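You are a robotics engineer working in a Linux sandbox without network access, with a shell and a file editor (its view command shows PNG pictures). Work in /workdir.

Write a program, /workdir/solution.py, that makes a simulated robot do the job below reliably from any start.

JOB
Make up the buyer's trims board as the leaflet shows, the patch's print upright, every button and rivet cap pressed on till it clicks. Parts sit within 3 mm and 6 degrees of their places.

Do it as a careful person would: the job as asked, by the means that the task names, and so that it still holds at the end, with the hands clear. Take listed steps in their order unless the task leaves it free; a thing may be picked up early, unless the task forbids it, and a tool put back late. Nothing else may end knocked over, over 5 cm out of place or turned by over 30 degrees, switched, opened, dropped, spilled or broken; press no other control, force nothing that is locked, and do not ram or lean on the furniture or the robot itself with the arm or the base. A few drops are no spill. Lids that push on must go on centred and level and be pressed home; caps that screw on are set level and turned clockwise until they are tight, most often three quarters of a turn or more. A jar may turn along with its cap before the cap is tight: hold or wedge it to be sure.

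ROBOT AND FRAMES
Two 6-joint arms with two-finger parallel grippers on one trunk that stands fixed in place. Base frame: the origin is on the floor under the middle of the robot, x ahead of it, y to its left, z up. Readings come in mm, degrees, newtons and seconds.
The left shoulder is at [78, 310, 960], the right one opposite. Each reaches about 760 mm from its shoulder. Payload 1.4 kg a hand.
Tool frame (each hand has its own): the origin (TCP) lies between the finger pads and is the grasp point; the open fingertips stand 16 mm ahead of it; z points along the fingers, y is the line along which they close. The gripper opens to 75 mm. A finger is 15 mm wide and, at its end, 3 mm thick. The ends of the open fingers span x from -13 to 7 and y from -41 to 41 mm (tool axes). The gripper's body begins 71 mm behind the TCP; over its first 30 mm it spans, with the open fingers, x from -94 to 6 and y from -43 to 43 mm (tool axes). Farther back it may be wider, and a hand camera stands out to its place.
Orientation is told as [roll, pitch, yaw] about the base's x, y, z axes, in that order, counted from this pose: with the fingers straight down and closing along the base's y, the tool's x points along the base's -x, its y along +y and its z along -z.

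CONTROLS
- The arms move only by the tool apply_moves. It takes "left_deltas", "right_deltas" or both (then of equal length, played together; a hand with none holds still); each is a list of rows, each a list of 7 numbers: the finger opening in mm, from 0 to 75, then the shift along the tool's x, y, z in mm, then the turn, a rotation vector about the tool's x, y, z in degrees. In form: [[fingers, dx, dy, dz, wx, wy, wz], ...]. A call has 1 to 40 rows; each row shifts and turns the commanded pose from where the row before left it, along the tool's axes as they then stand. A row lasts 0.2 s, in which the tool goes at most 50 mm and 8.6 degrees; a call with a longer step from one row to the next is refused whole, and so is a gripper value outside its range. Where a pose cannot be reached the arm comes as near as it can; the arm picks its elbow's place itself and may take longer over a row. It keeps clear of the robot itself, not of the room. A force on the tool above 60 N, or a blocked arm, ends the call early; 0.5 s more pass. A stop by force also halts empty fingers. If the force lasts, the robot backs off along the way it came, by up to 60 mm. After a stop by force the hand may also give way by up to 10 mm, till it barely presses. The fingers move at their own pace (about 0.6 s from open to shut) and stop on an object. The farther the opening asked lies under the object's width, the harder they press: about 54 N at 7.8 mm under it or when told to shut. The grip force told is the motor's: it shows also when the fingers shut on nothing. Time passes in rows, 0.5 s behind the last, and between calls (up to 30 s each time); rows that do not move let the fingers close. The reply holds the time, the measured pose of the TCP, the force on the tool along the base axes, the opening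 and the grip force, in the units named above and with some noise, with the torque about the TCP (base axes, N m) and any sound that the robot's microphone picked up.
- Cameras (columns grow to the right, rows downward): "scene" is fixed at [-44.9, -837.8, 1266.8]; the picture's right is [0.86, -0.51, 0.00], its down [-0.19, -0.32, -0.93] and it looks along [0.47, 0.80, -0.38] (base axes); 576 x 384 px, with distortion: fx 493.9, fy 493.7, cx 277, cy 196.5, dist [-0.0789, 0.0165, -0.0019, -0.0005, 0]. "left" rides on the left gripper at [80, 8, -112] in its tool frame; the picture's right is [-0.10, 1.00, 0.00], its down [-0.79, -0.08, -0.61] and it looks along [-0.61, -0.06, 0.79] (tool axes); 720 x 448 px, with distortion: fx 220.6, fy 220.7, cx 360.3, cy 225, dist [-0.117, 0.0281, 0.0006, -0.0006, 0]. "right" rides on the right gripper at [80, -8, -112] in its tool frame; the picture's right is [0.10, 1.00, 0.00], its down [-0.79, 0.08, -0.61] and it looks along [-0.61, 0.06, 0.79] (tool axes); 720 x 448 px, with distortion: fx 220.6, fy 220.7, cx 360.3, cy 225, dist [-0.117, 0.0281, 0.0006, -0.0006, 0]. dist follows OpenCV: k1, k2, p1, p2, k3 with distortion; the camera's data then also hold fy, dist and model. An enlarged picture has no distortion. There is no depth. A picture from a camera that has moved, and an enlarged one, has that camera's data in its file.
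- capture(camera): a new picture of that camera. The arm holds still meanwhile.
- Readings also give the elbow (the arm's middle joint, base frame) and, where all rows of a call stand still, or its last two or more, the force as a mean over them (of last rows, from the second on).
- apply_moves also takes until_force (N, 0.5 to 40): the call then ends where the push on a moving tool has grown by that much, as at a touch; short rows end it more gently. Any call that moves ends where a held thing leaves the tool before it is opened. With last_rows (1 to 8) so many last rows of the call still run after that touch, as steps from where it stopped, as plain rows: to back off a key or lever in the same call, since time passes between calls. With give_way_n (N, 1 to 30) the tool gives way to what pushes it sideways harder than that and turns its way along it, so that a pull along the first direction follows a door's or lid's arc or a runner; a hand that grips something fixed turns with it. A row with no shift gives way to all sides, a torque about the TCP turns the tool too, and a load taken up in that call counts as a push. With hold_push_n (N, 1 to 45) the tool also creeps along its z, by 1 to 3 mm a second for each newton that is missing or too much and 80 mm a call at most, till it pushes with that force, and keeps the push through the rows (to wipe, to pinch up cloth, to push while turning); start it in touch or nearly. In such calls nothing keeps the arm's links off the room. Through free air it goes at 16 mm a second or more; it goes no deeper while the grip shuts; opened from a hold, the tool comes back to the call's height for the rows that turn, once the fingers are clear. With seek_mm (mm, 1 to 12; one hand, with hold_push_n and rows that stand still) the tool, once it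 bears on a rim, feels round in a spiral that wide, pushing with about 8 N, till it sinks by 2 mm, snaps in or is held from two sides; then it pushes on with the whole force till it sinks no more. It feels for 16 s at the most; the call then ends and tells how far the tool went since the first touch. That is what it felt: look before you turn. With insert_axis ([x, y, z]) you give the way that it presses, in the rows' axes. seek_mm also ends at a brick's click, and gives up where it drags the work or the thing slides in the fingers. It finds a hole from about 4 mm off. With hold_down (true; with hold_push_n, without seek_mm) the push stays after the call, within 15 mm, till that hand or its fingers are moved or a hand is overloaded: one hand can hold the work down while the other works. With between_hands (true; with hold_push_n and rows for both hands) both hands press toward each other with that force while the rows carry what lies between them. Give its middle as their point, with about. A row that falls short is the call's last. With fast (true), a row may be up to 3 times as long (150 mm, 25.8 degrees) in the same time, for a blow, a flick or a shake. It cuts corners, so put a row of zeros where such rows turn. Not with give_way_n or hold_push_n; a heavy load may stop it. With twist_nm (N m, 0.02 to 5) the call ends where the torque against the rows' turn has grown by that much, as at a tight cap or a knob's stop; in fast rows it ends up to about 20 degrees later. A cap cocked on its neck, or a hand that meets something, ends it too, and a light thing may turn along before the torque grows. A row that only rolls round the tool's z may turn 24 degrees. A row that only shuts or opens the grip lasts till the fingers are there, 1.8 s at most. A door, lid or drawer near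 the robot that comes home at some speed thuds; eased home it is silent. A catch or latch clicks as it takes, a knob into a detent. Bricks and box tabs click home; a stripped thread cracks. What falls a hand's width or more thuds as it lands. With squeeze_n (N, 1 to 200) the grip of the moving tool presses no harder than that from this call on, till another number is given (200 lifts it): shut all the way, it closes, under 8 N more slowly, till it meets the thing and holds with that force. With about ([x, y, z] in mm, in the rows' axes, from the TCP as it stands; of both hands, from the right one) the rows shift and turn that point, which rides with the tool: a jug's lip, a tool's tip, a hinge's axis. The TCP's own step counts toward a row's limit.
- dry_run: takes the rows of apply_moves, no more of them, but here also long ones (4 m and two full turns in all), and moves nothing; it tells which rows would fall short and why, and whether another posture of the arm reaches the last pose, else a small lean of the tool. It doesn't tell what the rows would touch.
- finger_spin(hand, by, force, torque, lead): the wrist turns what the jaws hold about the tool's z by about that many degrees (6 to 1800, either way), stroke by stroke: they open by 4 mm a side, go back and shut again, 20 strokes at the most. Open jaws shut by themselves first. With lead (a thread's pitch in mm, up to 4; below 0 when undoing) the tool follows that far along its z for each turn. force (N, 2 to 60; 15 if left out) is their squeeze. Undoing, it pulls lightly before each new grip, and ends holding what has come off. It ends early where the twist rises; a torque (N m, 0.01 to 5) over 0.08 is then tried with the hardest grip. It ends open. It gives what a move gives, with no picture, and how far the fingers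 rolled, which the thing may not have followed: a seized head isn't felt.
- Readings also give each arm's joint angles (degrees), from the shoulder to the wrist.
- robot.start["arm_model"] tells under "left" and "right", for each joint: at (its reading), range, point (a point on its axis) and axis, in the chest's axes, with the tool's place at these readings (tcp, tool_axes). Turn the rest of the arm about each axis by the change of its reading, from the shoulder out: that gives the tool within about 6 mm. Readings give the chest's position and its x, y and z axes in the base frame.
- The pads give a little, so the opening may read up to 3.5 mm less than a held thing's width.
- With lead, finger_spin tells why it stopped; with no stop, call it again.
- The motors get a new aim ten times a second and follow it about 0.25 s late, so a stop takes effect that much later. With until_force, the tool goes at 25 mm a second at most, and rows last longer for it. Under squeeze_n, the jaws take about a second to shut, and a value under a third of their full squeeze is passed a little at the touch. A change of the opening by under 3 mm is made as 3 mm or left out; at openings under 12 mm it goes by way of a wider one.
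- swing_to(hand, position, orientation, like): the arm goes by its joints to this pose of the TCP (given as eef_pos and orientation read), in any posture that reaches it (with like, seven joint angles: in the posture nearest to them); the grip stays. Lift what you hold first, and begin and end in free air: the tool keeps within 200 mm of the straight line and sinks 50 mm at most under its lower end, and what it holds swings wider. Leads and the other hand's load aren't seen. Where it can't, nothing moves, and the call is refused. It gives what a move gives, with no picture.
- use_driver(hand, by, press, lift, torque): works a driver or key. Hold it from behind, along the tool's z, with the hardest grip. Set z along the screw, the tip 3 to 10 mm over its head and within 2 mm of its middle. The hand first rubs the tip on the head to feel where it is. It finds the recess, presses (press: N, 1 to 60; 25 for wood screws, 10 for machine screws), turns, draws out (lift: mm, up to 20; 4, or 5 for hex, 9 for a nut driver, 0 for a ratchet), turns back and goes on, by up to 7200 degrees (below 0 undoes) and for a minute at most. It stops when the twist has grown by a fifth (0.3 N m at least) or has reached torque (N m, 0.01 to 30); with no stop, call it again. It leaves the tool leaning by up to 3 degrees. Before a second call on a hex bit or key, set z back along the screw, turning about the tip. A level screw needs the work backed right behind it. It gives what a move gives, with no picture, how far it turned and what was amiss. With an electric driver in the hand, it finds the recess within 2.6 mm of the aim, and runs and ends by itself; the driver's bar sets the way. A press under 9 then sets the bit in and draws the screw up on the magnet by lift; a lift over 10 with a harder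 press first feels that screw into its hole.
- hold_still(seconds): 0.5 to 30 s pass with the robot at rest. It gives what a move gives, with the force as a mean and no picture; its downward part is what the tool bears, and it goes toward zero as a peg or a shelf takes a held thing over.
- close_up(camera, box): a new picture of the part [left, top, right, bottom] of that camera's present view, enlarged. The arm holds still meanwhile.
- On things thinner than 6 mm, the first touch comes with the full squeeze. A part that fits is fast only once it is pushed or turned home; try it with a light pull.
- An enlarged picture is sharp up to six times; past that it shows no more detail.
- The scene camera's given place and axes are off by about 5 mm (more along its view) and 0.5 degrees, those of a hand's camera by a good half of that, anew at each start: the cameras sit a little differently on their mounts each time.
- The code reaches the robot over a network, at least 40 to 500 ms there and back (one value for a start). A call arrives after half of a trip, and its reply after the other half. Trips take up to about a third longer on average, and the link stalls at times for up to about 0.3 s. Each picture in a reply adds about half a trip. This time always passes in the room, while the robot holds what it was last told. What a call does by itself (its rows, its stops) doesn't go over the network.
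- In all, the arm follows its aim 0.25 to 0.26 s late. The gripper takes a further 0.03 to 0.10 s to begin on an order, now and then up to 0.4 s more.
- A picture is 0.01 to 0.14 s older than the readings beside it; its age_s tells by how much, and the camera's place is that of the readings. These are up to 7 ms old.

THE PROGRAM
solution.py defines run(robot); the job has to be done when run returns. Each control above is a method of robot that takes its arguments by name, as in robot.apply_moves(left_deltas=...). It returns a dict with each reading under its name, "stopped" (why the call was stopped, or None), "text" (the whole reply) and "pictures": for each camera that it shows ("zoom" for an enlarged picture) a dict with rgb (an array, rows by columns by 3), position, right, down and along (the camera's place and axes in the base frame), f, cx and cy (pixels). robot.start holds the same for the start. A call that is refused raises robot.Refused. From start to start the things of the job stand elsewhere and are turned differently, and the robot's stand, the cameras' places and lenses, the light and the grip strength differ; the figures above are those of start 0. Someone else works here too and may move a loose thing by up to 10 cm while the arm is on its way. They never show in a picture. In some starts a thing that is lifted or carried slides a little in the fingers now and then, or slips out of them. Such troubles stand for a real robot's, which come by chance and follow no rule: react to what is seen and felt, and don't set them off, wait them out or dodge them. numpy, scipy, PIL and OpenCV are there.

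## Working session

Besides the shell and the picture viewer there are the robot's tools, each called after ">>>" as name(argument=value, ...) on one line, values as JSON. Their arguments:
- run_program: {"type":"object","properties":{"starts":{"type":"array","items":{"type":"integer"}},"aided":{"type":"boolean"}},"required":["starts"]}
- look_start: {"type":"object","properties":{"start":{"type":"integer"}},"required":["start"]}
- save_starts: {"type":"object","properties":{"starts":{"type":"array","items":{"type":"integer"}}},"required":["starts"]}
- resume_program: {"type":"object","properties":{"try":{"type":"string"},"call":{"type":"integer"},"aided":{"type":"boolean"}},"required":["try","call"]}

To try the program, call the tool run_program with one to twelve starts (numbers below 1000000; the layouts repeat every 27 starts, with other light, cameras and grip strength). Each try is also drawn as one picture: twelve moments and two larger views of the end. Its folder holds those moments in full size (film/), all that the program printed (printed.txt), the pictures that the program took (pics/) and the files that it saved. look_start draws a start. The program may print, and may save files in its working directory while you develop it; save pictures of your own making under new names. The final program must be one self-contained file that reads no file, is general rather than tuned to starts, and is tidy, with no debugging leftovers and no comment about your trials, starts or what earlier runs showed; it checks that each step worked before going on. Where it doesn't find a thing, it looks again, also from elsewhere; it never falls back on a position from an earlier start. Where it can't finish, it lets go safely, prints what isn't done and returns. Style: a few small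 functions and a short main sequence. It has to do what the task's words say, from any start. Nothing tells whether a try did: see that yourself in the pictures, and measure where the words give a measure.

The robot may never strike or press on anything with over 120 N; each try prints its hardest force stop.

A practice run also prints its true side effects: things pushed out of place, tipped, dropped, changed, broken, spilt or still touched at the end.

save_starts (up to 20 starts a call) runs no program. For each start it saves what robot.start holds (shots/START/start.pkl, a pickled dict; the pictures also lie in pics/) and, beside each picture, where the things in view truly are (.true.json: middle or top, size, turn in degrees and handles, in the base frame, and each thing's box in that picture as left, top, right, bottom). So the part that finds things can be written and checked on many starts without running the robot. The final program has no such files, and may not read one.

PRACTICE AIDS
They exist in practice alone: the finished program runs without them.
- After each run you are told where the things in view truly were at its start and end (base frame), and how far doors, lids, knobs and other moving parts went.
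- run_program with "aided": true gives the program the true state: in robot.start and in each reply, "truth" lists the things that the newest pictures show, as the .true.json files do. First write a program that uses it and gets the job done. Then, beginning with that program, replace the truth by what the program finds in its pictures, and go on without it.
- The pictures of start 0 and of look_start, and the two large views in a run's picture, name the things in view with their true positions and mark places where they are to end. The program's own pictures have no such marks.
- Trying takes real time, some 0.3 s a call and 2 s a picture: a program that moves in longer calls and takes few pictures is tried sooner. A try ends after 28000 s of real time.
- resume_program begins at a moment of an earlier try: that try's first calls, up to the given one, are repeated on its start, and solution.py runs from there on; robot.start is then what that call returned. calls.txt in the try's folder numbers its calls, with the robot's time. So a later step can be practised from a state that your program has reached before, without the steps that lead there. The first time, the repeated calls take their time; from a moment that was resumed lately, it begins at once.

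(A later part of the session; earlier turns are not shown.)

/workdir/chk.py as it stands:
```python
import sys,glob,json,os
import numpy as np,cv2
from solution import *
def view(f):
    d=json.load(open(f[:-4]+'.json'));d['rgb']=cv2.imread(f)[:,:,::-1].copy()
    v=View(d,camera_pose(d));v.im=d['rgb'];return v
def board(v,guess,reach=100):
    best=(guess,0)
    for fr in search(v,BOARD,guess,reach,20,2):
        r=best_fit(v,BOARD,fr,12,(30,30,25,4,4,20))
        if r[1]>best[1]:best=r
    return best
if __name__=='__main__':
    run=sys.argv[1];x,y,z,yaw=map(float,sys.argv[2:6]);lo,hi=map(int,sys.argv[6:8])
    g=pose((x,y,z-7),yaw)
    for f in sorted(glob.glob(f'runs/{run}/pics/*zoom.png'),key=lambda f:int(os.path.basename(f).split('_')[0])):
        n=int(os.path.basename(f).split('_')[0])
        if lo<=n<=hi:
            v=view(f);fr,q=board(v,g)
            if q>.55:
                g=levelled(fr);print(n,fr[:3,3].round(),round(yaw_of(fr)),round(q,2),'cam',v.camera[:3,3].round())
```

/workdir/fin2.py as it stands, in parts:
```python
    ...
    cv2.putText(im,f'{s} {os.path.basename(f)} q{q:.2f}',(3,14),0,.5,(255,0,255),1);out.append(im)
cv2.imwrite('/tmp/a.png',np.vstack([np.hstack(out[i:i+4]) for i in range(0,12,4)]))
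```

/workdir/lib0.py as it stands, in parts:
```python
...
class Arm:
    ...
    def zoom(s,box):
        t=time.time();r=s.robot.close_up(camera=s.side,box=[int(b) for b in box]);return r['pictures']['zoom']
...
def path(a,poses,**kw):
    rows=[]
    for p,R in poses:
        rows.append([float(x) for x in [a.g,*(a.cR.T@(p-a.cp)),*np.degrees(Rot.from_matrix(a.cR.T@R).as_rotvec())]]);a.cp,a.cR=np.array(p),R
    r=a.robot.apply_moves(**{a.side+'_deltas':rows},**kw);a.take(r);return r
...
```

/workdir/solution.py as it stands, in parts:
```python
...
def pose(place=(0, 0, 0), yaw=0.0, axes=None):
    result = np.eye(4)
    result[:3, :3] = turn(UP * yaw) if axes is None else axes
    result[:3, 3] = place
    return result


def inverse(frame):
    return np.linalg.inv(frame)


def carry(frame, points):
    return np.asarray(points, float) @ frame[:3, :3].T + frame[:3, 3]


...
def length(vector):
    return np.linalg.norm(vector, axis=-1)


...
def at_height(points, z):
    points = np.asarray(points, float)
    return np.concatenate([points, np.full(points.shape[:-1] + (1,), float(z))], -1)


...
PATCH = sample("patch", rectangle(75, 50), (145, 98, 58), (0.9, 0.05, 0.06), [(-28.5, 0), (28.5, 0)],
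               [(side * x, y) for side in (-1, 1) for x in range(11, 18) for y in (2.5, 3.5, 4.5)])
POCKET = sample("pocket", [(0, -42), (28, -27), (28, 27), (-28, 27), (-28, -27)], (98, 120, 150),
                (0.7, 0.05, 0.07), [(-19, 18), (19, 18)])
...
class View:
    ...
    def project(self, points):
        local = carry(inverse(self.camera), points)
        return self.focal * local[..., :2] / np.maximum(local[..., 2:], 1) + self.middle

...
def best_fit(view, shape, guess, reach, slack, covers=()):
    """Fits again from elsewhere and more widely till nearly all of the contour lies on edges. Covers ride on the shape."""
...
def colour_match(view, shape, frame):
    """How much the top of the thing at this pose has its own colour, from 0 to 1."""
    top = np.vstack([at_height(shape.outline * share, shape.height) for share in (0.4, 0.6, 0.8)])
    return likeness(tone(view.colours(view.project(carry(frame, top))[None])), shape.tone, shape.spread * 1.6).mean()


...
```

>>> run_program(starts=[313,314,315,316,317,318,319,320,321,322,323,324])

```text
start 313: the program ran to its end; ended at 1439 s after 839 calls; force stops 0; side effects: none; picture: runs/054_start313/film.png
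truly, at the start (base frame, mm): trims board middle [450.0, 56.0, 751.0], turned -88.0 degrees; button fly sample middle [587.0, 426.0, 751.0], turned -95.0 degrees; zip sample middle [582.0, 361.0, 753.0], turned -95.0 degrees; waistband patch middle [627.0, 273.0, 751.0], turned -95.0 degrees; pocket sample middle [532.0, 280.0, 751.0], turned -95.0 degrees; sample spool middle [638.0, -228.0, 759.0], turned -126.0 degrees; sample spool middle [550.0, -349.0, 759.0], turned -126.0 degrees; fly button middle [490.0, -244.0, 754.0], turned -126.0 degrees; fly button middle [549.0, -163.0, 754.0], turned -126.0 degrees; fly button middle [461.0, -285.0, 754.0], turned -126.0 degrees; fly button middle [520.0, -204.0, 754.0], turned -126.0 degrees; rivet cap middle [593.0, -196.0, 753.0], turned -126.0 degrees; rivet cap middle [564.0, -236.0, 753.0], turned -126.0 degrees; rivet cap middle [535.0, -277.0, 753.0], turned -126.0 degrees; rivet cap middle [505.0, -317.0, 753.0], turned -126.0 degrees; rivet cap middle [609.0, -268.0, 753.0], turned -126.0 degrees
truly, at the end (base frame, mm): trims board middle [430.0, 58.0, 751.0], turned -87.0 degrees; button fly sample middle [430.0, 152.0, 746.0], turned -87.0 degrees; zip sample middle [433.0, 98.0, 748.0], turned -87.0 degrees; waistband patch middle [487.0, 6.0, 746.0], turned -87.0 degrees; pocket sample middle [400.0, 35.0, 746.0], turned -87.0 degrees; sample spool middle [429.0, -34.0, 762.0], turned -96.0 degrees; sample spool middle [381.0, -37.0, 762.0], turned -77.0 degrees; fly button middle [484.0, 155.0, 753.0], turned -85.0 degrees; fly button middle [448.0, 153.0, 753.0], turned -92.0 degrees; fly button middle [412.0, 151.0, 753.0], turned -70.0 degrees; fly button middle [376.0, 149.0, 753.0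], turned -81.0 degrees; rivet cap middle [500.0, 102.0, 752.0], turned -94.0 degrees; rivet cap middle [367.0, 95.0, 752.0], turned -75.0 degrees; rivet cap middle [486.0, 35.0, 752.0], turned -88.0 degrees; rivet cap middle [489.0, -22.0, 752.0], turned -86.0 degrees; rivet cap middle [424.0, 55.0, 752.0], turned -75.0 degrees
The board is made up.

start 314: the program ran to its end; ended at 1172 s after 722 calls; force stops 0; side effects: none; picture: runs/054_start314/film.png
truly, at the start (base frame, mm): trims board middle [440.0, 126.0, 755.0], turned 175.0 degrees; button fly sample middle [476.0, 515.0, 755.0], turned -86.0 degrees; zip sample middle [481.0, 450.0, 757.0], turned -86.0 degrees; waistband patch middle [538.0, 370.0, 755.0], turned -86.0 degrees; pocket sample middle [444.0, 363.0, 755.0], turned -86.0 degrees; sample spool middle [469.0, -36.0, 763.0], turned -69.0 degrees; sample spool middle [521.0, -177.0, 763.0], turned -69.0 degrees; fly button middle [401.0, -169.0, 759.0], turned -69.0 degrees; fly button middle [366.0, -75.0, 759.0], turned -69.0 degrees; fly button middle [419.0, -216.0, 759.0], turned -69.0 degrees; fly button middle [383.0, -122.0, 759.0], turned -69.0 degrees; rivet board middle [448.0, -124.0, 746.0], turned -69.0 degrees; sample rest middle [482.0, 430.0, 745.0], turned -86.0 degrees
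truly, at the end (base frame, mm): trims board middle [419.0, 129.0, 755.0], turned 164.0 degrees; button fly sample middle [507.0, 96.0, 750.0], turned 164.0 degrees; zip sample middle [456.0, 113.0, 752.0], turned 164.0 degrees; waistband patch middle [351.0, 91.0, 750.0], turned 164.0 degrees; pocket sample middle [407.0, 163.0, 750.0], turned 164.0 degrees; sample spool middle [333.0, 161.0, 766.0], turned -55.0 degrees; sample spool middle [346.0, 207.0, 766.0], turned -35.0 degrees; fly button middle [493.0, 45.0, 758.0], turned -64.0 degrees; fly button middle [503.0, 80.0, 758.0], turned -57.0 degrees; fly button middle [513.0, 114.0, 758.0], turned -51.0 degrees; fly button middle [523.0, 149.0, 758.0], turned -50.0 degrees; rivet cap middle [437.0, 48.0, 757.0], turned -73.0 degrees; rivet cap middle [475.0, 176.0, 757.0], turned -55.0 degrees; rivet cap middle [379.0, 83.0, 757.0], turned -54.0 degrees; rivet cap middle [324.0, 99.0, 757.0], turned -41.0 degrees; rivet cap middle [418.0, 135.0, 757.0], turned -48.0 degrees
The board is made up.

start 315: the program ran to its end; ended at 1903 s after 1074 calls; force stops 0; side effects: none; picture: runs/054_start315/film.png
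truly, at the start (base frame, mm): trims board middle [427.0, 149.0, 758.0], turned 13.0 degrees; button fly sample middle [527.0, 528.0, 758.0], turned -106.0 degrees; zip sample middle [510.0, 466.0, 760.0], turned -106.0 degrees; waistband patch middle [537.0, 371.0, 758.0], turned -106.0 degrees; pocket sample middle [447.0, 396.0, 758.0], turned -106.0 degrees; sample spool middle [544.0, -68.0, 766.0], turned -105.0 degrees; sample spool middle [505.0, -212.0, 766.0], turned -105.0 degrees; fly button middle [412.0, -135.0, 762.0], turned -105.0 degrees; fly button middle [438.0, -39.0, 762.0], turned -105.0 degrees; fly button middle [399.0, -184.0, 762.0], turned -105.0 degrees; fly button middle [425.0, -87.0, 762.0], turned -105.0 degrees; rivet cap middle [465.0, -150.0, 760.0], turned -105.0 degrees; rivet cap middle [452.0, -198.0, 760.0], turned -105.0 degrees; rivet board middle [476.0, -127.0, 749.0], turned -105.0 degrees; sample rest middle [504.0, 447.0, 748.0], turned -106.0 degrees; leaflet middle [770.0, 209.0, 872.0], turned -94.0 degrees
truly, at the end (base frame, mm): trims board middle [426.0, 165.0, 758.0], turned 9.0 degrees; button fly sample middle [332.0, 156.0, 753.0], turned 10.0 degrees; zip sample middle [386.0, 163.0, 755.0], turned 10.0 degrees; waistband patch middle [471.0, 227.0, 753.0], turned 9.0 degrees; pocket sample middle [452.0, 140.0, 753.0], turned 10.0 degrees; sample spool middle [518.0, 174.0, 769.0], turned -87.0 degrees; sample spool middle [526.0, 126.0, 769.0], turned -76.0 degrees; fly button middle [324.0, 209.0, 761.0], turned -66.0 degrees; fly button middle [330.0, 173.0, 761.0], turned -80.0 degrees; fly button middle [336.0, 138.0, 761.0], turned -67.0 degrees; fly button middle [342.0, 102.0, 761.0],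 turned -81.0 degrees; rivet cap middle [375.0, 230.0, 760.0], turned -75.0 degrees; rivet cap middle [397.0, 98.0, 760.0], turned -83.0 degrees; rivet cap middle [444.0, 224.0, 760.0], turned -72.0 degrees; rivet cap middle [500.0, 233.0, 760.0], turned -71.0 degrees; rivet cap middle [430.0, 160.0, 760.0], turned -76.0 degrees
The board is made up.

start 316: the program ran to its end; ended at 1352 s after 810 calls; force stops 0; side effects: none; picture: runs/054_start316/film.png
truly, at the start (base frame, mm): trims board middle [346.0, 136.0, 764.0], turned 170.0 degrees; button fly sample middle [474.0, 463.0, 764.0], turned -90.0 degrees; zip sample middle [474.0, 398.0, 766.0], turned -90.0 degrees; waistband patch middle [527.0, 314.0, 764.0], turned -90.0 degrees; pocket sample middle [432.0, 313.0, 764.0], turned -90.0 degrees; sample spool middle [519.0, -180.0, 772.0], turned -127.0 degrees; sample spool middle [429.0, -300.0, 772.0], turned -127.0 degrees; fly button middle [371.0, -194.0, 767.0], turned -127.0 degrees; fly button middle [430.0, -114.0, 767.0], turned -127.0 degrees; fly button middle [341.0, -234.0, 767.0], turned -127.0 degrees; fly button middle [400.0, -154.0, 767.0], turned -127.0 degrees; rivet cap middle [415.0, -227.0, 766.0], turned -127.0 degrees; rivet cap middle [385.0, -267.0, 766.0], turned -127.0 degrees; rivet board middle [434.0, -210.0, 755.0], turned -127.0 degrees; sample rest middle [475.0, 378.0, 753.0], turned -90.0 degrees; leaflet middle [722.0, 142.0, 877.0], turned -94.0 degrees
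truly, at the end (base frame, mm): trims board middle [337.0, 152.0, 764.0], turned 174.0 degrees; button fly sample middle [429.0, 135.0, 759.0], turned 174.0 degrees; zip sample middle [376.0, 142.0, 761.0], turned 174.0 degrees; waistband patch middle [277.0, 103.0, 759.0], turned 174.0 degrees; pocket sample middle [318.0, 185.0, 759.0], turned 173.0 degrees; sample spool middle [246.0, 168.0, 775.0], turned -75.0 degrees; sample spool middle [251.0, 215.0, 775.0], turned -57.0 degrees; fly button middle [423.0, 82.0, 766.0], turned -104.0 degrees; fly button middle [427.0, 118.0, 766.0], turned -109.0 degrees; fly button middle [431.0, 153.0, 766.0], turned -92.0 degrees; fly button middle [435.0, 189.0, 766.0], turned -94.0 degrees; rivet cap middle [368.0, 75.0, 765.0], turned -88.0 degrees; rivet cap middle [383.0, 208.0, 765.0], turned -79.0 degrees; rivet cap middle [304.0, 100.0, 765.0], turned -80.0 degrees; rivet cap middle [247.0, 107.0, 765.0], turned -66.0 degrees; rivet cap middle [334.0, 158.0, 765.0], turned -82.0 degrees
The board is made up.

start 317: the program ran to its end; ended at 1471 s after 872 calls; force stops 0; side effects: none; picture: runs/054_start317/film.png
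truly, at the start (base frame, mm): trims board middle [450.0, -10.0, 761.0], turned 13.0 degrees; button fly sample middle [448.0, 344.0, 761.0], turned -86.0 degrees; zip sample middle [452.0, 279.0, 763.0], turned -86.0 degrees; waistband patch middle [511.0, 199.0, 761.0], turned -86.0 degrees; pocket sample middle [417.0, 192.0, 761.0], turned -86.0 degrees; sample spool middle [584.0, -214.0, 769.0], turned -104.0 degrees; sample spool middle [549.0, -359.0, 769.0], turned -104.0 degrees; fly button middle [454.0, -285.0, 764.0], turned -104.0 degrees; fly button middle [477.0, -188.0, 764.0], turned -104.0 degrees; fly button middle [442.0, -333.0, 764.0], turned -104.0 degrees; fly button middle [465.0, -236.0, 764.0], turned -104.0 degrees; rivet cap middle [531.0, -201.0, 763.0], turned -104.0 degrees; rivet cap middle [519.0, -249.0, 763.0], turned -104.0 degrees; rivet cap middle [507.0, -298.0, 763.0], turned -104.0 degrees; rivet cap middle [495.0, -346.0, 763.0], turned -104.0 degrees; rivet cap middle [572.0, -262.0, 763.0], turned -104.0 degrees
truly, at the end (base frame, mm): trims board middle [446.0, -14.0, 761.0], turned 13.0 degrees; button fly sample middle [353.0, -30.0, 756.0], turned 13.0 degrees; zip sample middle [406.0, -18.0, 758.0], turned 13.0 degrees; waistband patch middle [487.0, 52.0, 756.0], turned 12.0 degrees; pocket sample middle [473.0, -37.0, 756.0], turned 13.0 degrees; sample spool middle [537.0, 2.0, 772.0], turned -81.0 degrees; sample spool middle [548.0, -45.0, 772.0], turned -68.0 degrees; fly button middle [341.0, 23.0, 764.0], turned -57.0 degrees; fly button middle [349.0, -12.0, 764.0], turned -74.0 degrees; fly button middle [357.0, -47.0, 764.0], turned -55.0 degrees; fly button middle [366.0, -82.0, 764.0], turned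 -77.0 degrees; rivet cap middle [391.0, 48.0, 763.0], turned -68.0 degrees; rivet cap middle [421.0, -82.0, 763.0], turned -77.0 degrees; rivet cap middle [459.0, 46.0, 763.0], turned -59.0 degrees; rivet cap middle [515.0, 59.0, 763.0], turned -56.0 degrees; rivet cap middle [451.0, -19.0, 763.0], turned -66.0 degrees
The board is made up.

start 318: the program ran to its end; ended at 1535 s after 826 calls; force stops 1, the hardest at 60 N; side effects: none; picture: runs/054_start318/film.png
truly, at the start (base frame, mm): trims board middle [403.0, 108.0, 762.0], turned 162.0 degrees; button fly sample middle [363.0, 501.0, 762.0], turned -87.0 degrees; zip sample middle [366.0, 436.0, 764.0], turned -87.0 degrees; waistband patch middle [422.0, 355.0, 762.0], turned -87.0 degrees; pocket sample middle [327.0, 351.0, 762.0], turned -87.0 degrees; sample spool middle [595.0, -67.0, 770.0], turned -87.0 degrees; sample spool middle [604.0, -217.0, 770.0], turned -87.0 degrees; fly button middle [491.0, -174.0, 765.0], turned -87.0 degrees; fly button middle [485.0, -74.0, 765.0], turned -87.0 degrees; fly button middle [494.0, -224.0, 765.0], turned -87.0 degrees; fly button middle [488.0, -124.0, 765.0], turned -87.0 degrees; sample rest middle [367.0, 416.0, 752.0], turned -87.0 degrees; leaflet middle [698.0, 207.0, 876.0], turned -84.0 degrees; rivet board middle [549.0, -145.0, 753.0], turned -87.0 degrees
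truly, at the end (base frame, mm): trims board middle [402.0, 110.0, 762.0], turned 161.0 degrees; button fly sample middle [488.0, 74.0, 757.0], turned 161.0 degrees; zip sample middle [437.0, 90.0, 759.0], turned 161.0 degrees; waistband patch middle [332.0, 75.0, 757.0], turned 161.0 degrees; pocket sample middle [390.0, 142.0, 757.0], turned 161.0 degrees; sample spool middle [316.0, 146.0, 773.0], turned -53.0 degrees; sample spool middle [332.0, 191.0, 773.0], turned -34.0 degrees; fly button middle [471.0, 22.0, 765.0], turned -66.0 degrees; fly button middle [483.0, 56.0, 765.0], turned -75.0 degrees; fly button middle [494.0, 90.0, 765.0], turned -55.0 degrees; fly button middle [506.0, 124.0, 765.0], turned -62.0 degrees; sample rest middle [367.0, 416.0, 752.0], turned -87.0 degrees; seat bush middle [423.0, 620.0, 757.0], turned -85.0 degrees; seat bush middle [417.0, 680.0, 757.0], turned -85.0 degrees; beehive spring middle [482.0, 625.0, 761.0], turned -85.0 degrees; beehive spring middle [477.0, 685.0, 761.0], turned -85.0 degrees
The board is made up.

start 319: the program ran to its end; ended at 1542 s after 923 calls; force stops 0; side effects: none; picture: runs/054_start319/film.png
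truly, at the start (base frame, mm): trims board middle [499.0, 137.0, 761.0], turned -5.0 degrees; button fly sample middle [507.0, 503.0, 761.0], turned -109.0 degrees; zip sample middle [486.0, 441.0, 763.0], turned -109.0 degrees; waistband patch middle [508.0, 345.0, 761.0], turned -109.0 degrees; pocket sample middle [422.0, 374.0, 761.0], turned -109.0 degrees; sample spool middle [590.0, -76.0, 769.0], turned -83.0 degrees; sample spool middle [607.0, -225.0, 769.0], turned -83.0 degrees; fly button middle [492.0, -188.0, 764.0], turned -83.0 degrees; fly button middle [480.0, -89.0, 764.0], turned -83.0 degrees; fly button middle [497.0, -238.0, 764.0], turned -83.0 degrees; fly button middle [486.0, -138.0, 764.0], turned -83.0 degrees; rivet cap middle [535.0, -82.0, 763.0], turned -83.0 degrees; rivet cap middle [541.0, -132.0, 763.0], turned -83.0 degrees; rivet cap middle [546.0, -182.0, 763.0], turned -83.0 degrees; rivet cap middle [552.0, -231.0, 763.0], turned -83.0 degrees; rivet cap middle [595.0, -126.0, 763.0], turned -83.0 degrees
truly, at the end (base frame, mm): trims board middle [486.0, 125.0, 761.0], turned -31.0 degrees; button fly sample middle [408.0, 177.0, 756.0], turned -31.0 degrees; zip sample middle [454.0, 150.0, 758.0], turned -31.0 degrees; waistband patch middle [561.0, 144.0, 756.0], turned -32.0 degrees; pocket sample middle [491.0, 91.0, 756.0], turned -31.0 degrees; sample spool middle [562.0, 73.0, 772.0], turned -91.0 degrees; sample spool middle [537.0, 32.0, 772.0], turned -80.0 degrees; fly button middle [436.0, 224.0, 764.0], turned -60.0 degrees; fly button middle [417.0, 193.0, 764.0], turned -75.0 degrees; fly button middle [399.0, 162.0, 764.0], turned -58.0 degrees; fly button middle [381.0, 131.0, 764.0], turned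 -72.0 degrees; rivet cap middle [489.0, 208.0, 763.0], turned -65.0 degrees; rivet cap middle [420.0, 93.0, 763.0], turned -76.0 degrees; rivet cap middle [537.0, 159.0, 763.0], turned -76.0 degrees; rivet cap middle [586.0, 130.0, 763.0], turned -73.0 degrees; rivet cap middle [485.0, 118.0, 763.0], turned -59.0 degrees
The board is made up.

start 320: the program ran to its end; ended at 1405 s after 864 calls; force stops 0; side effects: none; picture: runs/054_start320/film.png
truly, at the start (base frame, mm): trims board middle [544.0, 129.0, 754.0], turned -95.0 degrees; button fly sample middle [530.0, 506.0, 754.0], turned -92.0 degrees; zip sample middle [528.0, 441.0, 756.0], turned -92.0 degrees; waistband patch middle [577.0, 356.0, 754.0], turned -92.0 degrees; pocket sample middle [482.0, 359.0, 754.0], turned -92.0 degrees; sample spool middle [602.0, -80.0, 762.0], turned -103.0 degrees; sample spool middle [568.0, -226.0, 762.0], turned -103.0 degrees; fly button middle [472.0, -152.0, 758.0], turned -103.0 degrees; fly button middle [495.0, -54.0, 758.0], turned -103.0 degrees; fly button middle [461.0, -200.0, 758.0], turned -103.0 degrees; fly button middle [484.0, -103.0, 758.0], turned -103.0 degrees; rivet board middle [536.0, -141.0, 745.0], turned -103.0 degrees; sample rest middle [527.0, 421.0, 744.0], turned -92.0 degrees
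truly, at the end (base frame, mm): trims board middle [524.0, 122.0, 754.0], turned -103.0 degrees; button fly sample middle [551.0, 212.0, 749.0], turned -103.0 degrees; zip sample middle [538.0, 159.0, 751.0], turned -103.0 degrees; waistband patch middle [564.0, 56.0, 749.0], turned -103.0 degrees; pocket sample middle [489.0, 106.0, 749.0], turned -103.0 degrees; sample spool middle [497.0, 34.0, 765.0], turned -72.0 degrees; sample spool middle [450.0, 45.0, 765.0], turned -53.0 degrees; fly button middle [604.0, 200.0, 757.0], turned -75.0 degrees; fly button middle [569.0, 208.0, 757.0], turned -88.0 degrees; fly button middle [534.0, 216.0, 757.0], turned -63.0 degrees; fly button middle [499.0, 224.0, 757.0], turned -66.0 degrees; rivet cap middle [604.0, 144.0, 756.0], turned -85.0 degrees; rivet cap middle [474.0, 175.0, 756.0], turned -62.0 degrees; rivet cap middle [571.0, 83.0, 756.0], turned -71.0 degrees; rivet cap middle [558.0, 28.0, 756.0], turned -70.0 degrees; rivet cap middle [517.0, 120.0, 756.0], turned -66.0 degrees
The board is made up.

start 321: the program ran to its end; ended at 1777 s after 1022 calls; force stops 0; side effects: none; picture: runs/054_start321/film.png
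truly, at the start (base frame, mm): trims board middle [457.0, 30.0, 752.0], turned 22.0 degrees; button fly sample middle [434.0, 385.0, 752.0], turned -71.0 degrees; zip sample middle [456.0, 324.0, 754.0], turned -71.0 degrees; waistband patch middle [533.0, 262.0, 752.0], turned -71.0 degrees; pocket sample middle [444.0, 231.0, 752.0], turned -71.0 degrees; sample spool middle [588.0, -168.0, 760.0], turned -85.0 degrees; sample spool middle [601.0, -318.0, 760.0], turned -85.0 degrees; fly button middle [487.0, -277.0, 756.0], turned -85.0 degrees; fly button middle [479.0, -178.0, 756.0], turned -85.0 degrees; fly button middle [492.0, -327.0, 756.0], turned -85.0 degrees; fly button middle [483.0, -228.0, 756.0], turned -85.0 degrees; rivet cap middle [533.0, -173.0, 755.0], turned -85.0 degrees; rivet cap middle [538.0, -223.0, 755.0], turned -85.0 degrees; rivet cap middle [542.0, -273.0, 755.0], turned -85.0 degrees; rivet cap middle [546.0, -323.0, 755.0], turned -85.0 degrees; rivet cap middle [593.0, -218.0, 755.0], turned -85.0 degrees
truly, at the end (base frame, mm): trims board middle [454.0, 35.0, 752.0], turned 23.0 degrees; button fly sample middle [365.0, 4.0, 747.0], turned 23.0 degrees; zip sample middle [414.0, 25.0, 749.0], turned 23.0 degrees; waistband patch middle [483.0, 107.0, 747.0], turned 24.0 degrees; pocket sample middle [485.0, 18.0, 747.0], turned 22.0 degrees; sample spool middle [542.0, 65.0, 763.0], turned -62.0 degrees; sample spool middle [560.0, 21.0, 763.0], turned -49.0 degrees; fly button middle [344.0, 54.0, 755.0], turned -34.0 degrees; fly button middle [358.0, 21.0, 755.0], turned -53.0 degrees; fly button middle [372.0, -13.0, 755.0], turned -36.0 degrees; fly button middle [386.0, -46.0, 755.0], turned -55.0 degrees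; rivet cap middle [389.0, 87.0, 754.0], turned -55.0 degrees; rivet cap middle [441.0, -37.0, 754.0], turned -68.0 degrees; rivet cap middle [457.0, 96.0, 754.0], turned -38.0 degrees; rivet cap middle [510.0, 118.0, 754.0], turned -32.0 degrees; rivet cap middle [459.0, 31.0, 754.0], turned -49.0 degrees
The board is made up.

start 322: the program ran to its end; ended at 1550 s after 920 calls; force stops 0; side effects: none; picture: runs/054_start322/film.png
truly, at the start (base frame, mm): trims board middle [463.0, 100.0, 762.0], turned -9.0 degrees; button fly sample middle [444.0, 464.0, 762.0], turned -108.0 degrees; zip sample middle [423.0, 402.0, 764.0], turned -108.0 degrees; waistband patch middle [446.0, 306.0, 762.0], turned -108.0 degrees; pocket sample middle [358.0, 335.0, 762.0], turned -108.0 degrees; sample spool middle [462.0, -71.0, 770.0], turned -93.0 degrees; sample spool middle [455.0, -221.0, 770.0], turned -93.0 degrees; fly button middle [348.0, -166.0, 766.0], turned -93.0 degrees; fly button middle [353.0, -66.0, 766.0], turned -93.0 degrees; fly button middle [345.0, -216.0, 766.0], turned -93.0 degrees; fly button middle [350.0, -116.0, 766.0], turned -93.0 degrees; rivet cap middle [407.0, -69.0, 765.0], turned -93.0 degrees; rivet cap middle [405.0, -119.0, 765.0], turned -93.0 degrees; rivet cap middle [403.0, -169.0, 765.0], turned -93.0 degrees; rivet cap middle [400.0, -219.0, 765.0], turned -93.0 degrees; rivet cap middle [460.0, -121.0, 765.0], turned -93.0 degrees
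truly, at the end (base frame, mm): trims board middle [468.0, 102.0, 762.0], turned -8.0 degrees; button fly sample middle [376.0, 121.0, 757.0], turned -8.0 degrees; zip sample middle [429.0, 113.0, 759.0], turned -8.0 degrees; waistband patch middle [529.0, 149.0, 757.0], turned -8.0 degrees; pocket sample middle [486.0, 69.0, 757.0], turned -8.0 degrees; sample spool middle [559.0, 84.0, 773.0], turned -82.0 degrees; sample spool middle [552.0, 37.0, 773.0], turned -64.0 degrees; fly button middle [383.0, 174.0, 765.0], turned -54.0 degrees; fly button middle [378.0, 138.0, 765.0], turned -68.0 degrees; fly button middle [373.0, 103.0, 765.0], turned -47.0 degrees; fly button middle [369.0, 67.0, 765.0], turned -66.0 degrees; rivet cap middle [438.0, 180.0, 764.0], turned -64.0 degrees; rivet cap middle [420.0, 47.0, 764.0], turned -68.0 degrees; rivet cap middle [502.0, 153.0, 764.0], turned -55.0 degrees; rivet cap middle [558.0, 146.0, 764.0], turned -59.0 degrees; rivet cap middle [470.0, 96.0, 764.0], turned -66.0 degrees
The board is made up.

start 323: the program ran to its end; ended at 1556 s after 797 calls; force stops 0; side effects: none; picture: runs/054_start323/film.png
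truly, at the start (base frame, mm): trims board middle [420.0, 133.0, 749.0], turned -9.0 degrees; button fly sample middle [398.0, 528.0, 749.0], turned -89.0 degrees; zip sample middle [400.0, 463.0, 751.0], turned -89.0 degrees; waistband patch middle [454.0, 380.0, 749.0], turned -89.0 degrees; pocket sample middle [361.0, 378.0, 749.0], turned -89.0 degrees; sample spool middle [519.0, -63.0, 757.0], turned -83.0 degrees; sample spool middle [536.0, -212.0, 757.0], turned -83.0 degrees; fly button middle [421.0, -175.0, 752.0], turned -83.0 degrees; fly button middle [409.0, -75.0, 752.0], turned -83.0 degrees; fly button middle [426.0, -224.0, 752.0], turned -83.0 degrees; fly button middle [415.0, -125.0, 752.0], turned -83.0 degrees; rivet board middle [477.0, -143.0, 740.0], turned -83.0 degrees; sample rest middle [400.0, 443.0, 738.0], turned -89.0 degrees; leaflet middle [699.0, 273.0, 863.0], turned -75.0 degrees
truly, at the end (base frame, mm): trims board middle [400.0, 123.0, 749.0], turned -18.0 degrees; button fly sample middle [313.0, 158.0, 744.0], turned -18.0 degrees; zip sample middle [363.0, 140.0, 746.0], turned -18.0 degrees; waistband patch middle [469.0, 158.0, 744.0], turned -19.0 degrees; pocket sample middle [413.0, 91.0, 744.0], turned -18.0 degrees; sample spool middle [485.0, 89.0, 760.0], turned -72.0 degrees; sample spool middle [471.0, 43.0, 760.0], turned -56.0 degrees; fly button middle [329.0, 209.0, 752.0], turned -37.0 degrees; fly button middle [318.0, 175.0, 752.0], turned -53.0 degrees; fly button middle [307.0, 141.0, 752.0], turned -32.0 degrees; fly button middle [296.0, 106.0, 752.0], turned -85.0 degrees; rivet cap middle [385.0, 205.0, 751.0], turned -57.0 degrees; rivet cap middle [343.0, 77.0, 751.0], turned -51.0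 degrees; rivet cap middle [442.0, 167.0, 751.0], turned -47.0 degrees; rivet cap middle [497.0, 150.0, 751.0], turned -46.0 degrees; rivet cap middle [401.0, 116.0, 751.0], turned -56.0 degrees
The board is made up.

start 324: the program ran to its end; ended at 1280 s after 823 calls; force stops 0; side effects: none; picture: runs/054_start324/film.png
truly, at the start (base frame, mm): trims board middle [541.0, 96.0, 761.0], turned -95.0 degrees; button fly sample middle [490.0, 488.0, 761.0], turned -70.0 degrees; zip sample middle [512.0, 427.0, 763.0], turned -70.0 degrees; waistband patch middle [590.0, 366.0, 761.0], turned -70.0 degrees; pocket sample middle [504.0, 335.0, 761.0], turned -70.0 degrees; sample spool middle [526.0, -124.0, 769.0], turned -101.0 degrees; sample spool middle [498.0, -272.0, 769.0], turned -101.0 degrees; fly button middle [399.0, -203.0, 764.0], turned -101.0 degrees; fly button middle [418.0, -104.0, 764.0], turned -101.0 degrees; fly button middle [390.0, -252.0, 764.0], turned -101.0 degrees; fly button middle [408.0, -154.0, 764.0], turned -101.0 degrees; rivet cap middle [463.0, -164.0, 763.0], turned -101.0 degrees; rivet cap middle [453.0, -213.0, 763.0], turned -101.0 degrees; rivet cap middle [444.0, -262.0, 763.0], turned -101.0 degrees; rivet board middle [463.0, -189.0, 752.0], turned -101.0 degrees; sample rest middle [519.0, 408.0, 750.0], turned -70.0 degrees
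truly, at the end (base frame, mm): trims board middle [554.0, 100.0, 761.0], turned -75.0 degrees; button fly sample middle [535.0, 192.0, 756.0], turned -75.0 degrees; zip sample middle [549.0, 139.0, 758.0], turned -75.0 degrees; waistband patch middle [620.0, 60.0, 756.0], turned -75.0 degrees; pocket sample middle [531.0, 71.0, 756.0], turned -76.0 degrees; sample spool middle [570.0, 9.0, 772.0], turned -56.0 degrees; sample spool middle [524.0, -3.0, 772.0], turned -32.0 degrees; fly button middle [588.0, 206.0, 764.0], turned -44.0 degrees; fly button middle [553.0, 197.0, 764.0], turned -56.0 degrees; fly button middle [518.0, 188.0, 764.0], turned -29.0 degrees; fly button middle [483.0, 179.0, 764.0], turned -42.0 degrees; rivet cap middle [614.0, 157.0, 762.0], turned -60.0 degrees; rivet cap middle [484.0, 123.0, 762.0], turned -37.0 degrees; rivet cap middle [613.0, 88.0, 762.0], turned -41.0 degrees; rivet cap middle [628.0, 33.0, 762.0], turned -45.0 degrees; rivet cap middle [548.0, 95.0, 762.0], turned -61.0 degrees
The board is made up.
```

>>> run_program(starts=[325,326,327])

```text
start 325: the program ran to its end; ended at 2167 s after 1069 calls; force stops 0; side effects: none; picture: runs/055_start325/film.png
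truly, at the start (base frame, mm): trims board middle [448.0, 88.0, 767.0], turned 161.0 degrees; button fly sample middle [539.0, 477.0, 767.0], turned -84.0 degrees; zip sample middle [545.0, 413.0, 769.0], turned -84.0 degrees; waistband patch middle [605.0, 335.0, 767.0], turned -84.0 degrees; pocket sample middle [511.0, 324.0, 766.0], turned -84.0 degrees; sample spool middle [558.0, -87.0, 775.0], turned -79.0 degrees; sample spool middle [587.0, -234.0, 775.0], turned -79.0 degrees; fly button middle [470.0, -207.0, 770.0], turned -79.0 degrees; fly button middle [450.0, -109.0, 770.0], turned -79.0 degrees; fly button middle [480.0, -256.0, 770.0], turned -79.0 degrees; fly button middle [460.0, -158.0, 770.0], turned -79.0 degrees; seat bush middle [517.0, 593.0, 761.0], turned -86.0 degrees; sample rest middle [547.0, 393.0, 756.0], turned -84.0 degrees; seat bush middle [513.0, 653.0, 761.0], turned -86.0 degrees; beehive spring middle [577.0, 598.0, 765.0], turned -86.0 degrees; seat bush middle [509.0, 713.0, 761.0], turned -86.0 degrees
truly, at the end (base frame, mm): trims board middle [447.0, 92.0, 767.0], turned 148.0 degrees; button fly sample middle [523.0, 38.0, 762.0], turned 148.0 degrees; zip sample middle [478.0, 66.0, 764.0], turned 148.0 degrees; waistband patch middle [370.0, 73.0, 762.0], turned 148.0 degrees; pocket sample middle [443.0, 126.0, 762.0], turned 149.0 degrees; sample spool middle [372.0, 145.0, 778.0], turned -56.0 degrees; sample spool middle [397.0, 186.0, 778.0], turned -40.0 degrees; fly button middle [496.0, -9.0, 769.0], turned -68.0 degrees; fly button middle [515.0, 22.0, 769.0], turned -79.0 degrees; fly button middle [533.0, 52.0, 769.0], turned -56.0 degrees; fly button middle [552.0, 83.0, 769.0], turned -69.0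 degrees; rivet cap middle [443.0, 8.0, 768.0], turned -76.0 degrees; rivet cap middle [513.0, 122.0, 768.0], turned -60.0 degrees; rivet cap middle [396.0, 59.0, 768.0], turned -60.0 degrees; rivet cap middle [347.0, 89.0, 768.0], turned -42.0 degrees; rivet cap middle [448.0, 98.0, 768.0], turned -47.0 degrees
The board is made up.

start 326: the program ran to its end; ended at 1267 s after 771 calls; force stops 0; side effects: none; picture: runs/055_start326/film.png
truly, at the start (base frame, mm): trims board middle [414.0, 114.0, 758.0], turned 163.0 degrees; button fly sample middle [403.0, 507.0, 758.0], turned -80.0 degrees; zip sample middle [415.0, 443.0, 760.0], turned -80.0 degrees; waistband patch middle [481.0, 370.0, 758.0], turned -80.0 degrees; pocket sample middle [388.0, 352.0, 758.0], turned -80.0 degrees; sample spool middle [573.0, -90.0, 766.0], turned -76.0 degrees; sample spool middle [610.0, -235.0, 766.0], turned -76.0 degrees; fly button middle [491.0, -214.0, 761.0], turned -76.0 degrees; fly button middle [467.0, -117.0, 761.0], turned -76.0 degrees; fly button middle [503.0, -262.0, 761.0], turned -76.0 degrees; fly button middle [479.0, -165.0, 761.0], turned -76.0 degrees; rivet board middle [543.0, -175.0, 749.0], turned -76.0 degrees; sample rest middle [418.0, 423.0, 747.0], turned -80.0 degrees; leaflet middle [705.0, 195.0, 871.0], turned -87.0 degrees
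truly, at the end (base frame, mm): trims board middle [402.0, 110.0, 758.0], turned 162.0 degrees; button fly sample middle [489.0, 74.0, 753.0], turned 161.0 degrees; zip sample middle [438.0, 91.0, 755.0], turned 162.0 degrees; waistband patch middle [332.0, 74.0, 753.0], turned 162.0 degrees; pocket sample middle [391.0, 142.0, 753.0], turned 161.0 degrees; sample spool middle [317.0, 144.0, 769.0], turned -35.0 degrees; sample spool middle [332.0, 189.0, 769.0], turned -20.0 degrees; fly button middle [473.0, 23.0, 760.0], turned -54.0 degrees; fly button middle [484.0, 57.0, 760.0], turned -63.0 degrees; fly button middle [495.0, 91.0, 760.0], turned -36.0 degrees; fly button middle [507.0, 125.0, 760.0], turned -54.0 degrees; rivet cap middle [417.0, 28.0, 759.0], turned -60.0 degrees; rivet cap middle [460.0, 155.0, 759.0], turned -49.0 degrees; rivet cap middle [360.0, 66.0, 759.0], turned -37.0 degrees; rivet cap middle [306.0, 84.0, 759.0], turned -23.0 degrees; rivet cap middle [402.0, 116.0, 759.0], turned -42.0 degrees
The board is made up.

start 327: the program ran to its end; ended at 1287 s after 852 calls; force stops 0; side effects: none; picture: runs/055_start327/film.png
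truly, at the start (base frame, mm): trims board middle [590.0, -61.0, 750.0], turned -93.0 degrees; button fly sample middle [549.0, 328.0, 750.0], turned -85.0 degrees; zip sample middle [555.0, 263.0, 752.0], turned -85.0 degrees; waistband patch middle [613.0, 184.0, 750.0], turned -85.0 degrees; pocket sample middle [521.0, 176.0, 750.0], turned -85.0 degrees; sample spool middle [549.0, -286.0, 758.0], turned -93.0 degrees; sample spool middle [540.0, -436.0, 758.0], turned -93.0 degrees; fly button middle [433.0, -380.0, 753.0], turned -93.0 degrees; fly button middle [439.0, -280.0, 753.0], turned -93.0 degrees; fly button middle [430.0, -430.0, 753.0], turned -93.0 degrees; fly button middle [436.0, -330.0, 753.0], turned -93.0 degrees; rivet cap middle [494.0, -283.0, 752.0], turned -93.0 degrees; rivet cap middle [491.0, -333.0, 752.0], turned -93.0 degrees; rivet cap middle [488.0, -383.0, 752.0], turned -93.0 degrees; rivet cap middle [485.0, -433.0, 752.0], turned -93.0 degrees; rivet cap middle [546.0, -336.0, 752.0], turned -93.0 degrees
truly, at the end (base frame, mm): trims board middle [577.0, -50.0, 750.0], turned -100.0 degrees; button fly sample middle [598.0, 41.0, 745.0], turned -100.0 degrees; zip sample middle [589.0, -12.0, 747.0], turned -100.0 degrees; waistband patch middle [620.0, -114.0, 745.0], turned -100.0 degrees; pocket sample middle [542.0, -66.0, 745.0], turned -101.0 degrees; sample spool middle [554.0, -139.0, 761.0], turned -78.0 degrees; sample spool middle [507.0, -132.0, 761.0], turned -55.0 degrees; fly button middle [652.0, 32.0, 752.0], turned -49.0 degrees; fly button middle [617.0, 38.0, 752.0], turned -63.0 degrees; fly button middle [581.0, 45.0, 752.0], turned -37.0 degrees; fly button middle [546.0, 51.0, 752.0],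 turned -50.0 degrees; rivet cap middle [655.0, -23.0, 751.0], turned -74.0 degrees; rivet cap middle [524.0, 0.0, 751.0], turned -50.0 degrees; rivet cap middle [626.0, -86.0, 751.0], turned -61.0 degrees; rivet cap middle [616.0, -142.0, 751.0], turned -58.0 degrees; rivet cap middle [570.0, -52.0, 751.0], turned -49.0 degrees
The board is made up.
```

```bash
cd /workdir && cat > meas3.py <<'EOF'
from chk import *
from meas import S
D={
313:"430 58 751 -87;430 152 746 -87;433 98 748 -87;487 6 746 -87;400 35 746 -87;429 -34 762;381 -37 762;484 155 753;448 153 753;412 151 753;376 149 753;500 102 752;367 95 752;486 35 752;489 -22 752;424 55 752",
314:"419 129 755 164;507 96 750 164;456 113 752 164;351 91 750 164;407 163 750 164;333 161 766;346 207 766;493 45 758;503 80 758;513 114 758;523 149 758;437 48 757;475 176 757;379 83 757;324 99 757;418 135 757",
315:"426 165 758 9;332 156 753 10;386 163 755 10;471 227 753 9;452 140 753 10;518 174 769;526 126 769;324 209 761;330 173 761;336 138 761;342 102 761;375 230 760;397 98 760;444 224 760;500 233 760;430 160 760",
316:"337 152 764 174;429 135 759 174;376 142 761 174;277 103 759 174;318 185 759 173;246 168 775;251 215 775;423 82 766;427 118 766;431 153 766;435 189 766;368 75 765;383 208 765;304 100 765;247 107 765;334 158 765",
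317:"446 -14 761 13;353 -30 756 13;406 -18 758 13;487 52 756 12;473 -37 756 13;537 2 772;548 -45 772;341 23 764;349 -12 764;357 -47 764;366 -82 764;391 48 763;421 -82 763;459 46 763;515 59 763;451 -19 763",
318:"402 110 762 161;488 74 757 161;437 90 759 161;332 75 757 161;390 142 757 161;316 146 773;332 191 773;471 22 765;483 56 765;494 90 765;506 124 765",
319:"486 125 761 -31;408 177 756 -31;454 150 758 -31;561 144 756 -32;491 91 756 -31;562 73 772;537 32 772;436 224 764;417 193 764;399 162 764;381 131 764;489 208 763;420 93 763;537 159 763;586 130 763;485 118 763",
320:"524 122 754 -103;551 212 749 -103;538 159 751 -103;564 56 749 -103;489 106 749 -103;497 34 765;450 45 765;604 200 757;569 208 757;534 216 757;499 224 757;604 144 756;474 175 756;571 83 756;558 28 756;517 120 756",
321:"454 35 752 23;365 4 747 23;414 25 749 23;483 107 747 24;485 18 747 22;542 65 763;560 21 763;344 54 755;358 21 755;372 -13 755;386 -46 755;389 87 754;441 -37 754;457 96 754;510 118 754;459 31 754",
322:"468 102 762 -8;376 121 757 -8;429 113 759 -8;529 149 757 -8;486 69 757 -8;559 84 773;552 37 773;383 174 765;378 138 765;373 103 765;369 67 765;438 180 764;420 47 764;502 153 764;558 146 764;470 96 764",
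323:"400 123 749 -18;313 158 744 -18;363 140 746 -18;469 158 744 -19;413 91 744 -18;485 89 760;471 43 760;329 209 752;318 175 752;307 141 752;296 106 752;385 205 751;343 77 751;442 167 751;497 150 751;401 116 751",
324:"554 100 761 -75;535 192 756 -75;549 139 758 -75;620 60 756 -75;531 71 756 -76;570 9 772;524 -3 772;588 206 764;553 197 764;518 188 764;483 179 764;614 157 762;484 123 762;613 88 762;628 33 762;548 95 762",
325:"447 92 767 148;523 38 762 148;478 66 764 148;370 73 762 148;443 126 762 149;372 145 778;397 186 778;496 -9 769;515 22 769;533 52 769;552 83 769;443 8 768;513 122 768;396 59 768;347 89 768;448 98 768",
326:"402 110 758 162;489 74 753 161;438 91 755 162;332 74 753 162;391 142 753 161;317 144 769;332 189 769;473 23 760;484 57 760;495 91 760;507 125 760;417 28 759;460 155 759;360 66 759;306 84 759;402 116 759",
327:"577 -50 750 -100;598 41 745 -100;589 -12 747 -100;620 -114 745 -100;542 -66 745 -101;554 -139 761;507 -132 761;652 32 752;617 38 752;581 45 752;546 51 752;655 -23 751;524 0 751;626 -86 751;616 -142 751;570 -52 751"}
out=[]
for s,t in D.items():
    r=[list(map(float,x.split())) for x in t.split(';')];b=r[0];a=np.radians(b[3]);R=np.array([[np.cos(a),-np.sin(a)],[np.sin(a),np.cos(a)]])
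    e=[np.linalg.norm(S-(np.array(p[:2])-b[:2])@R,axis=1).min() for p in r[1:]]
    fs=sorted(glob.glob(f'runs/05[45]_start{s}/pics/*zoom.png'),key=lambda f:int(os.path.basename(f).split('_')[0]))
    for f in fs[::-1][:60]:
        v=view(f);fr,q=board(v,pose((b[0],b[1],b[2]-7),b[3]),60)
        if q>.6 and min(colour_match(v,POCKET,fr@pose((22,-24,0))),colour_match(v,PATCH,fr@pose((55,55,0))))>.25:break
    p,qp=best_fit(v,POCKET,fr@pose((22,-24,0)),6,(30,30,.2,.05,.05,20));rel=inverse(fr@pose((22,-24,0)))@p
    print(s,'others %.1f mm'%max(e[:3]+e[4:]),'pocket (picture) %.1f mm q%.2f'%(length(rel[:2,3]),qp),'turn',max(abs(p[3]-b[3]) for p in r[1:5]),'z',[int(p[2]-b[2]) for p in r[1:]])
    G=np.stack(np.meshgrid(np.arange(-135,135,.65),np.arange(102,-102,-.65)),-1)
    im=cv2.remap(v.im,np.float32(v.project(carry(fr,at_height(G,4)))),None,cv2.INTER_CUBIC)[:,:,::-1].copy()
    cv2.putText(im,f'{s} {os.path.basename(f)[:-9]}/{os.path.basename(fs[-1])[:-9]}',(3,14),0,.5,(255,0,255),1);out.append(im)
out.append(out[0]*0)
cv2.imwrite('/tmp/a.png',np.vstack([np.hstack(out[i:i+4]) for i in range(0,16,4)]))
EOF
python3 meas3.py; md5sum solution.py runs/05[345]*/solution.py | cut -c1-32 | uniq -c; grep -n -E "open\(|pickle|truth|say\(|_dump|imwrite|\bprint\(" solution.py
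```

```text
313 others 1.2 mm pocket (picture) 0.7 mm q0.67 turn 0.0 z [-5, -3, -5, -5, 11, 11, 2, 2, 2, 2, 1, 1, 1, 1, 1]
314 others 1.5 mm pocket (picture) 0.8 mm q0.72 turn 0.0 z [-5, -3, -5, -5, 11, 11, 3, 3, 3, 3, 2, 2, 2, 2, 2]
315 others 1.7 mm pocket (picture) 0.7 mm q0.73 turn 1.0 z [-5, -3, -5, -5, 11, 11, 3, 3, 3, 3, 2, 2, 2, 2, 2]
316 others 1.5 mm pocket (picture) 0.5 mm q0.76 turn 1.0 z [-5, -3, -5, -5, 11, 11, 2, 2, 2, 2, 1, 1, 1, 1, 1]
317 others 1.2 mm pocket (picture) 1.1 mm q0.66 turn 1.0 z [-5, -3, -5, -5, 11, 11, 3, 3, 3, 3, 2, 2, 2, 2, 2]
318 others 1.6 mm pocket (picture) 0.9 mm q0.75 turn 0.0 z [-5, -3, -5, -5, 11, 11, 3, 3, 3, 3]
319 others 1.6 mm pocket (picture) 0.4 mm q0.65 turn 1.0 z [-5, -3, -5, -5, 11, 11, 3, 3, 3, 3, 2, 2, 2, 2, 2]
320 others 1.2 mm pocket (picture) 1.2 mm q0.70 turn 0.0 z [-5, -3, -5, -5, 11, 11, 3, 3, 3, 3, 2, 2, 2, 2, 2]
321 others 1.1 mm pocket (picture) 0.7 mm q0.72 turn 1.0 z [-5, -3, -5, -5, 11, 11, 3, 3, 3, 3, 2, 2, 2, 2, 2]
322 others 1.3 mm pocket (picture) 0.5 mm q0.72 turn 0.0 z [-5, -3, -5, -5, 11, 11, 3, 3, 3, 3, 2, 2, 2, 2, 2]
323 others 1.3 mm pocket (picture) 0.4 mm q0.68 turn 1.0 z [-5, -3, -5, -5, 11, 11, 3, 3, 3, 3, 2, 2, 2, 2, 2]
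324 others 2.1 mm pocket (picture) 1.1 mm q0.62 turn 1.0 z [-5, -3, -5, -5, 11, 11, 3, 3, 3, 3, 1, 1, 1, 1, 1]
325 others 1.9 mm pocket (picture) 0.6 mm q0.73 turn 1.0 z [-5, -3, -5, -5, 11, 11, 2, 2, 2, 2, 1, 1, 1, 1, 1]
326 others 1.8 mm pocket (picture) 1.0 mm q0.79 turn 1.0 z [-5, -3, -5, -5, 11, 11, 2, 2, 2, 2, 1, 1, 1, 1, 1]
327 others 1.6 mm pocket (picture) 0.5 mm q0.67 turn 1.0 z [-5, -3, -5, -5, 11, 11, 2, 2, 2, 2, 1, 1, 1, 1, 1]
     28 5548c9d6549dc950ada03ab0e382c22b
1333:        print("Stopped:", reason)
1335:    print("Not done: " + ", ".join(left) if left else "The board is made up.")
```

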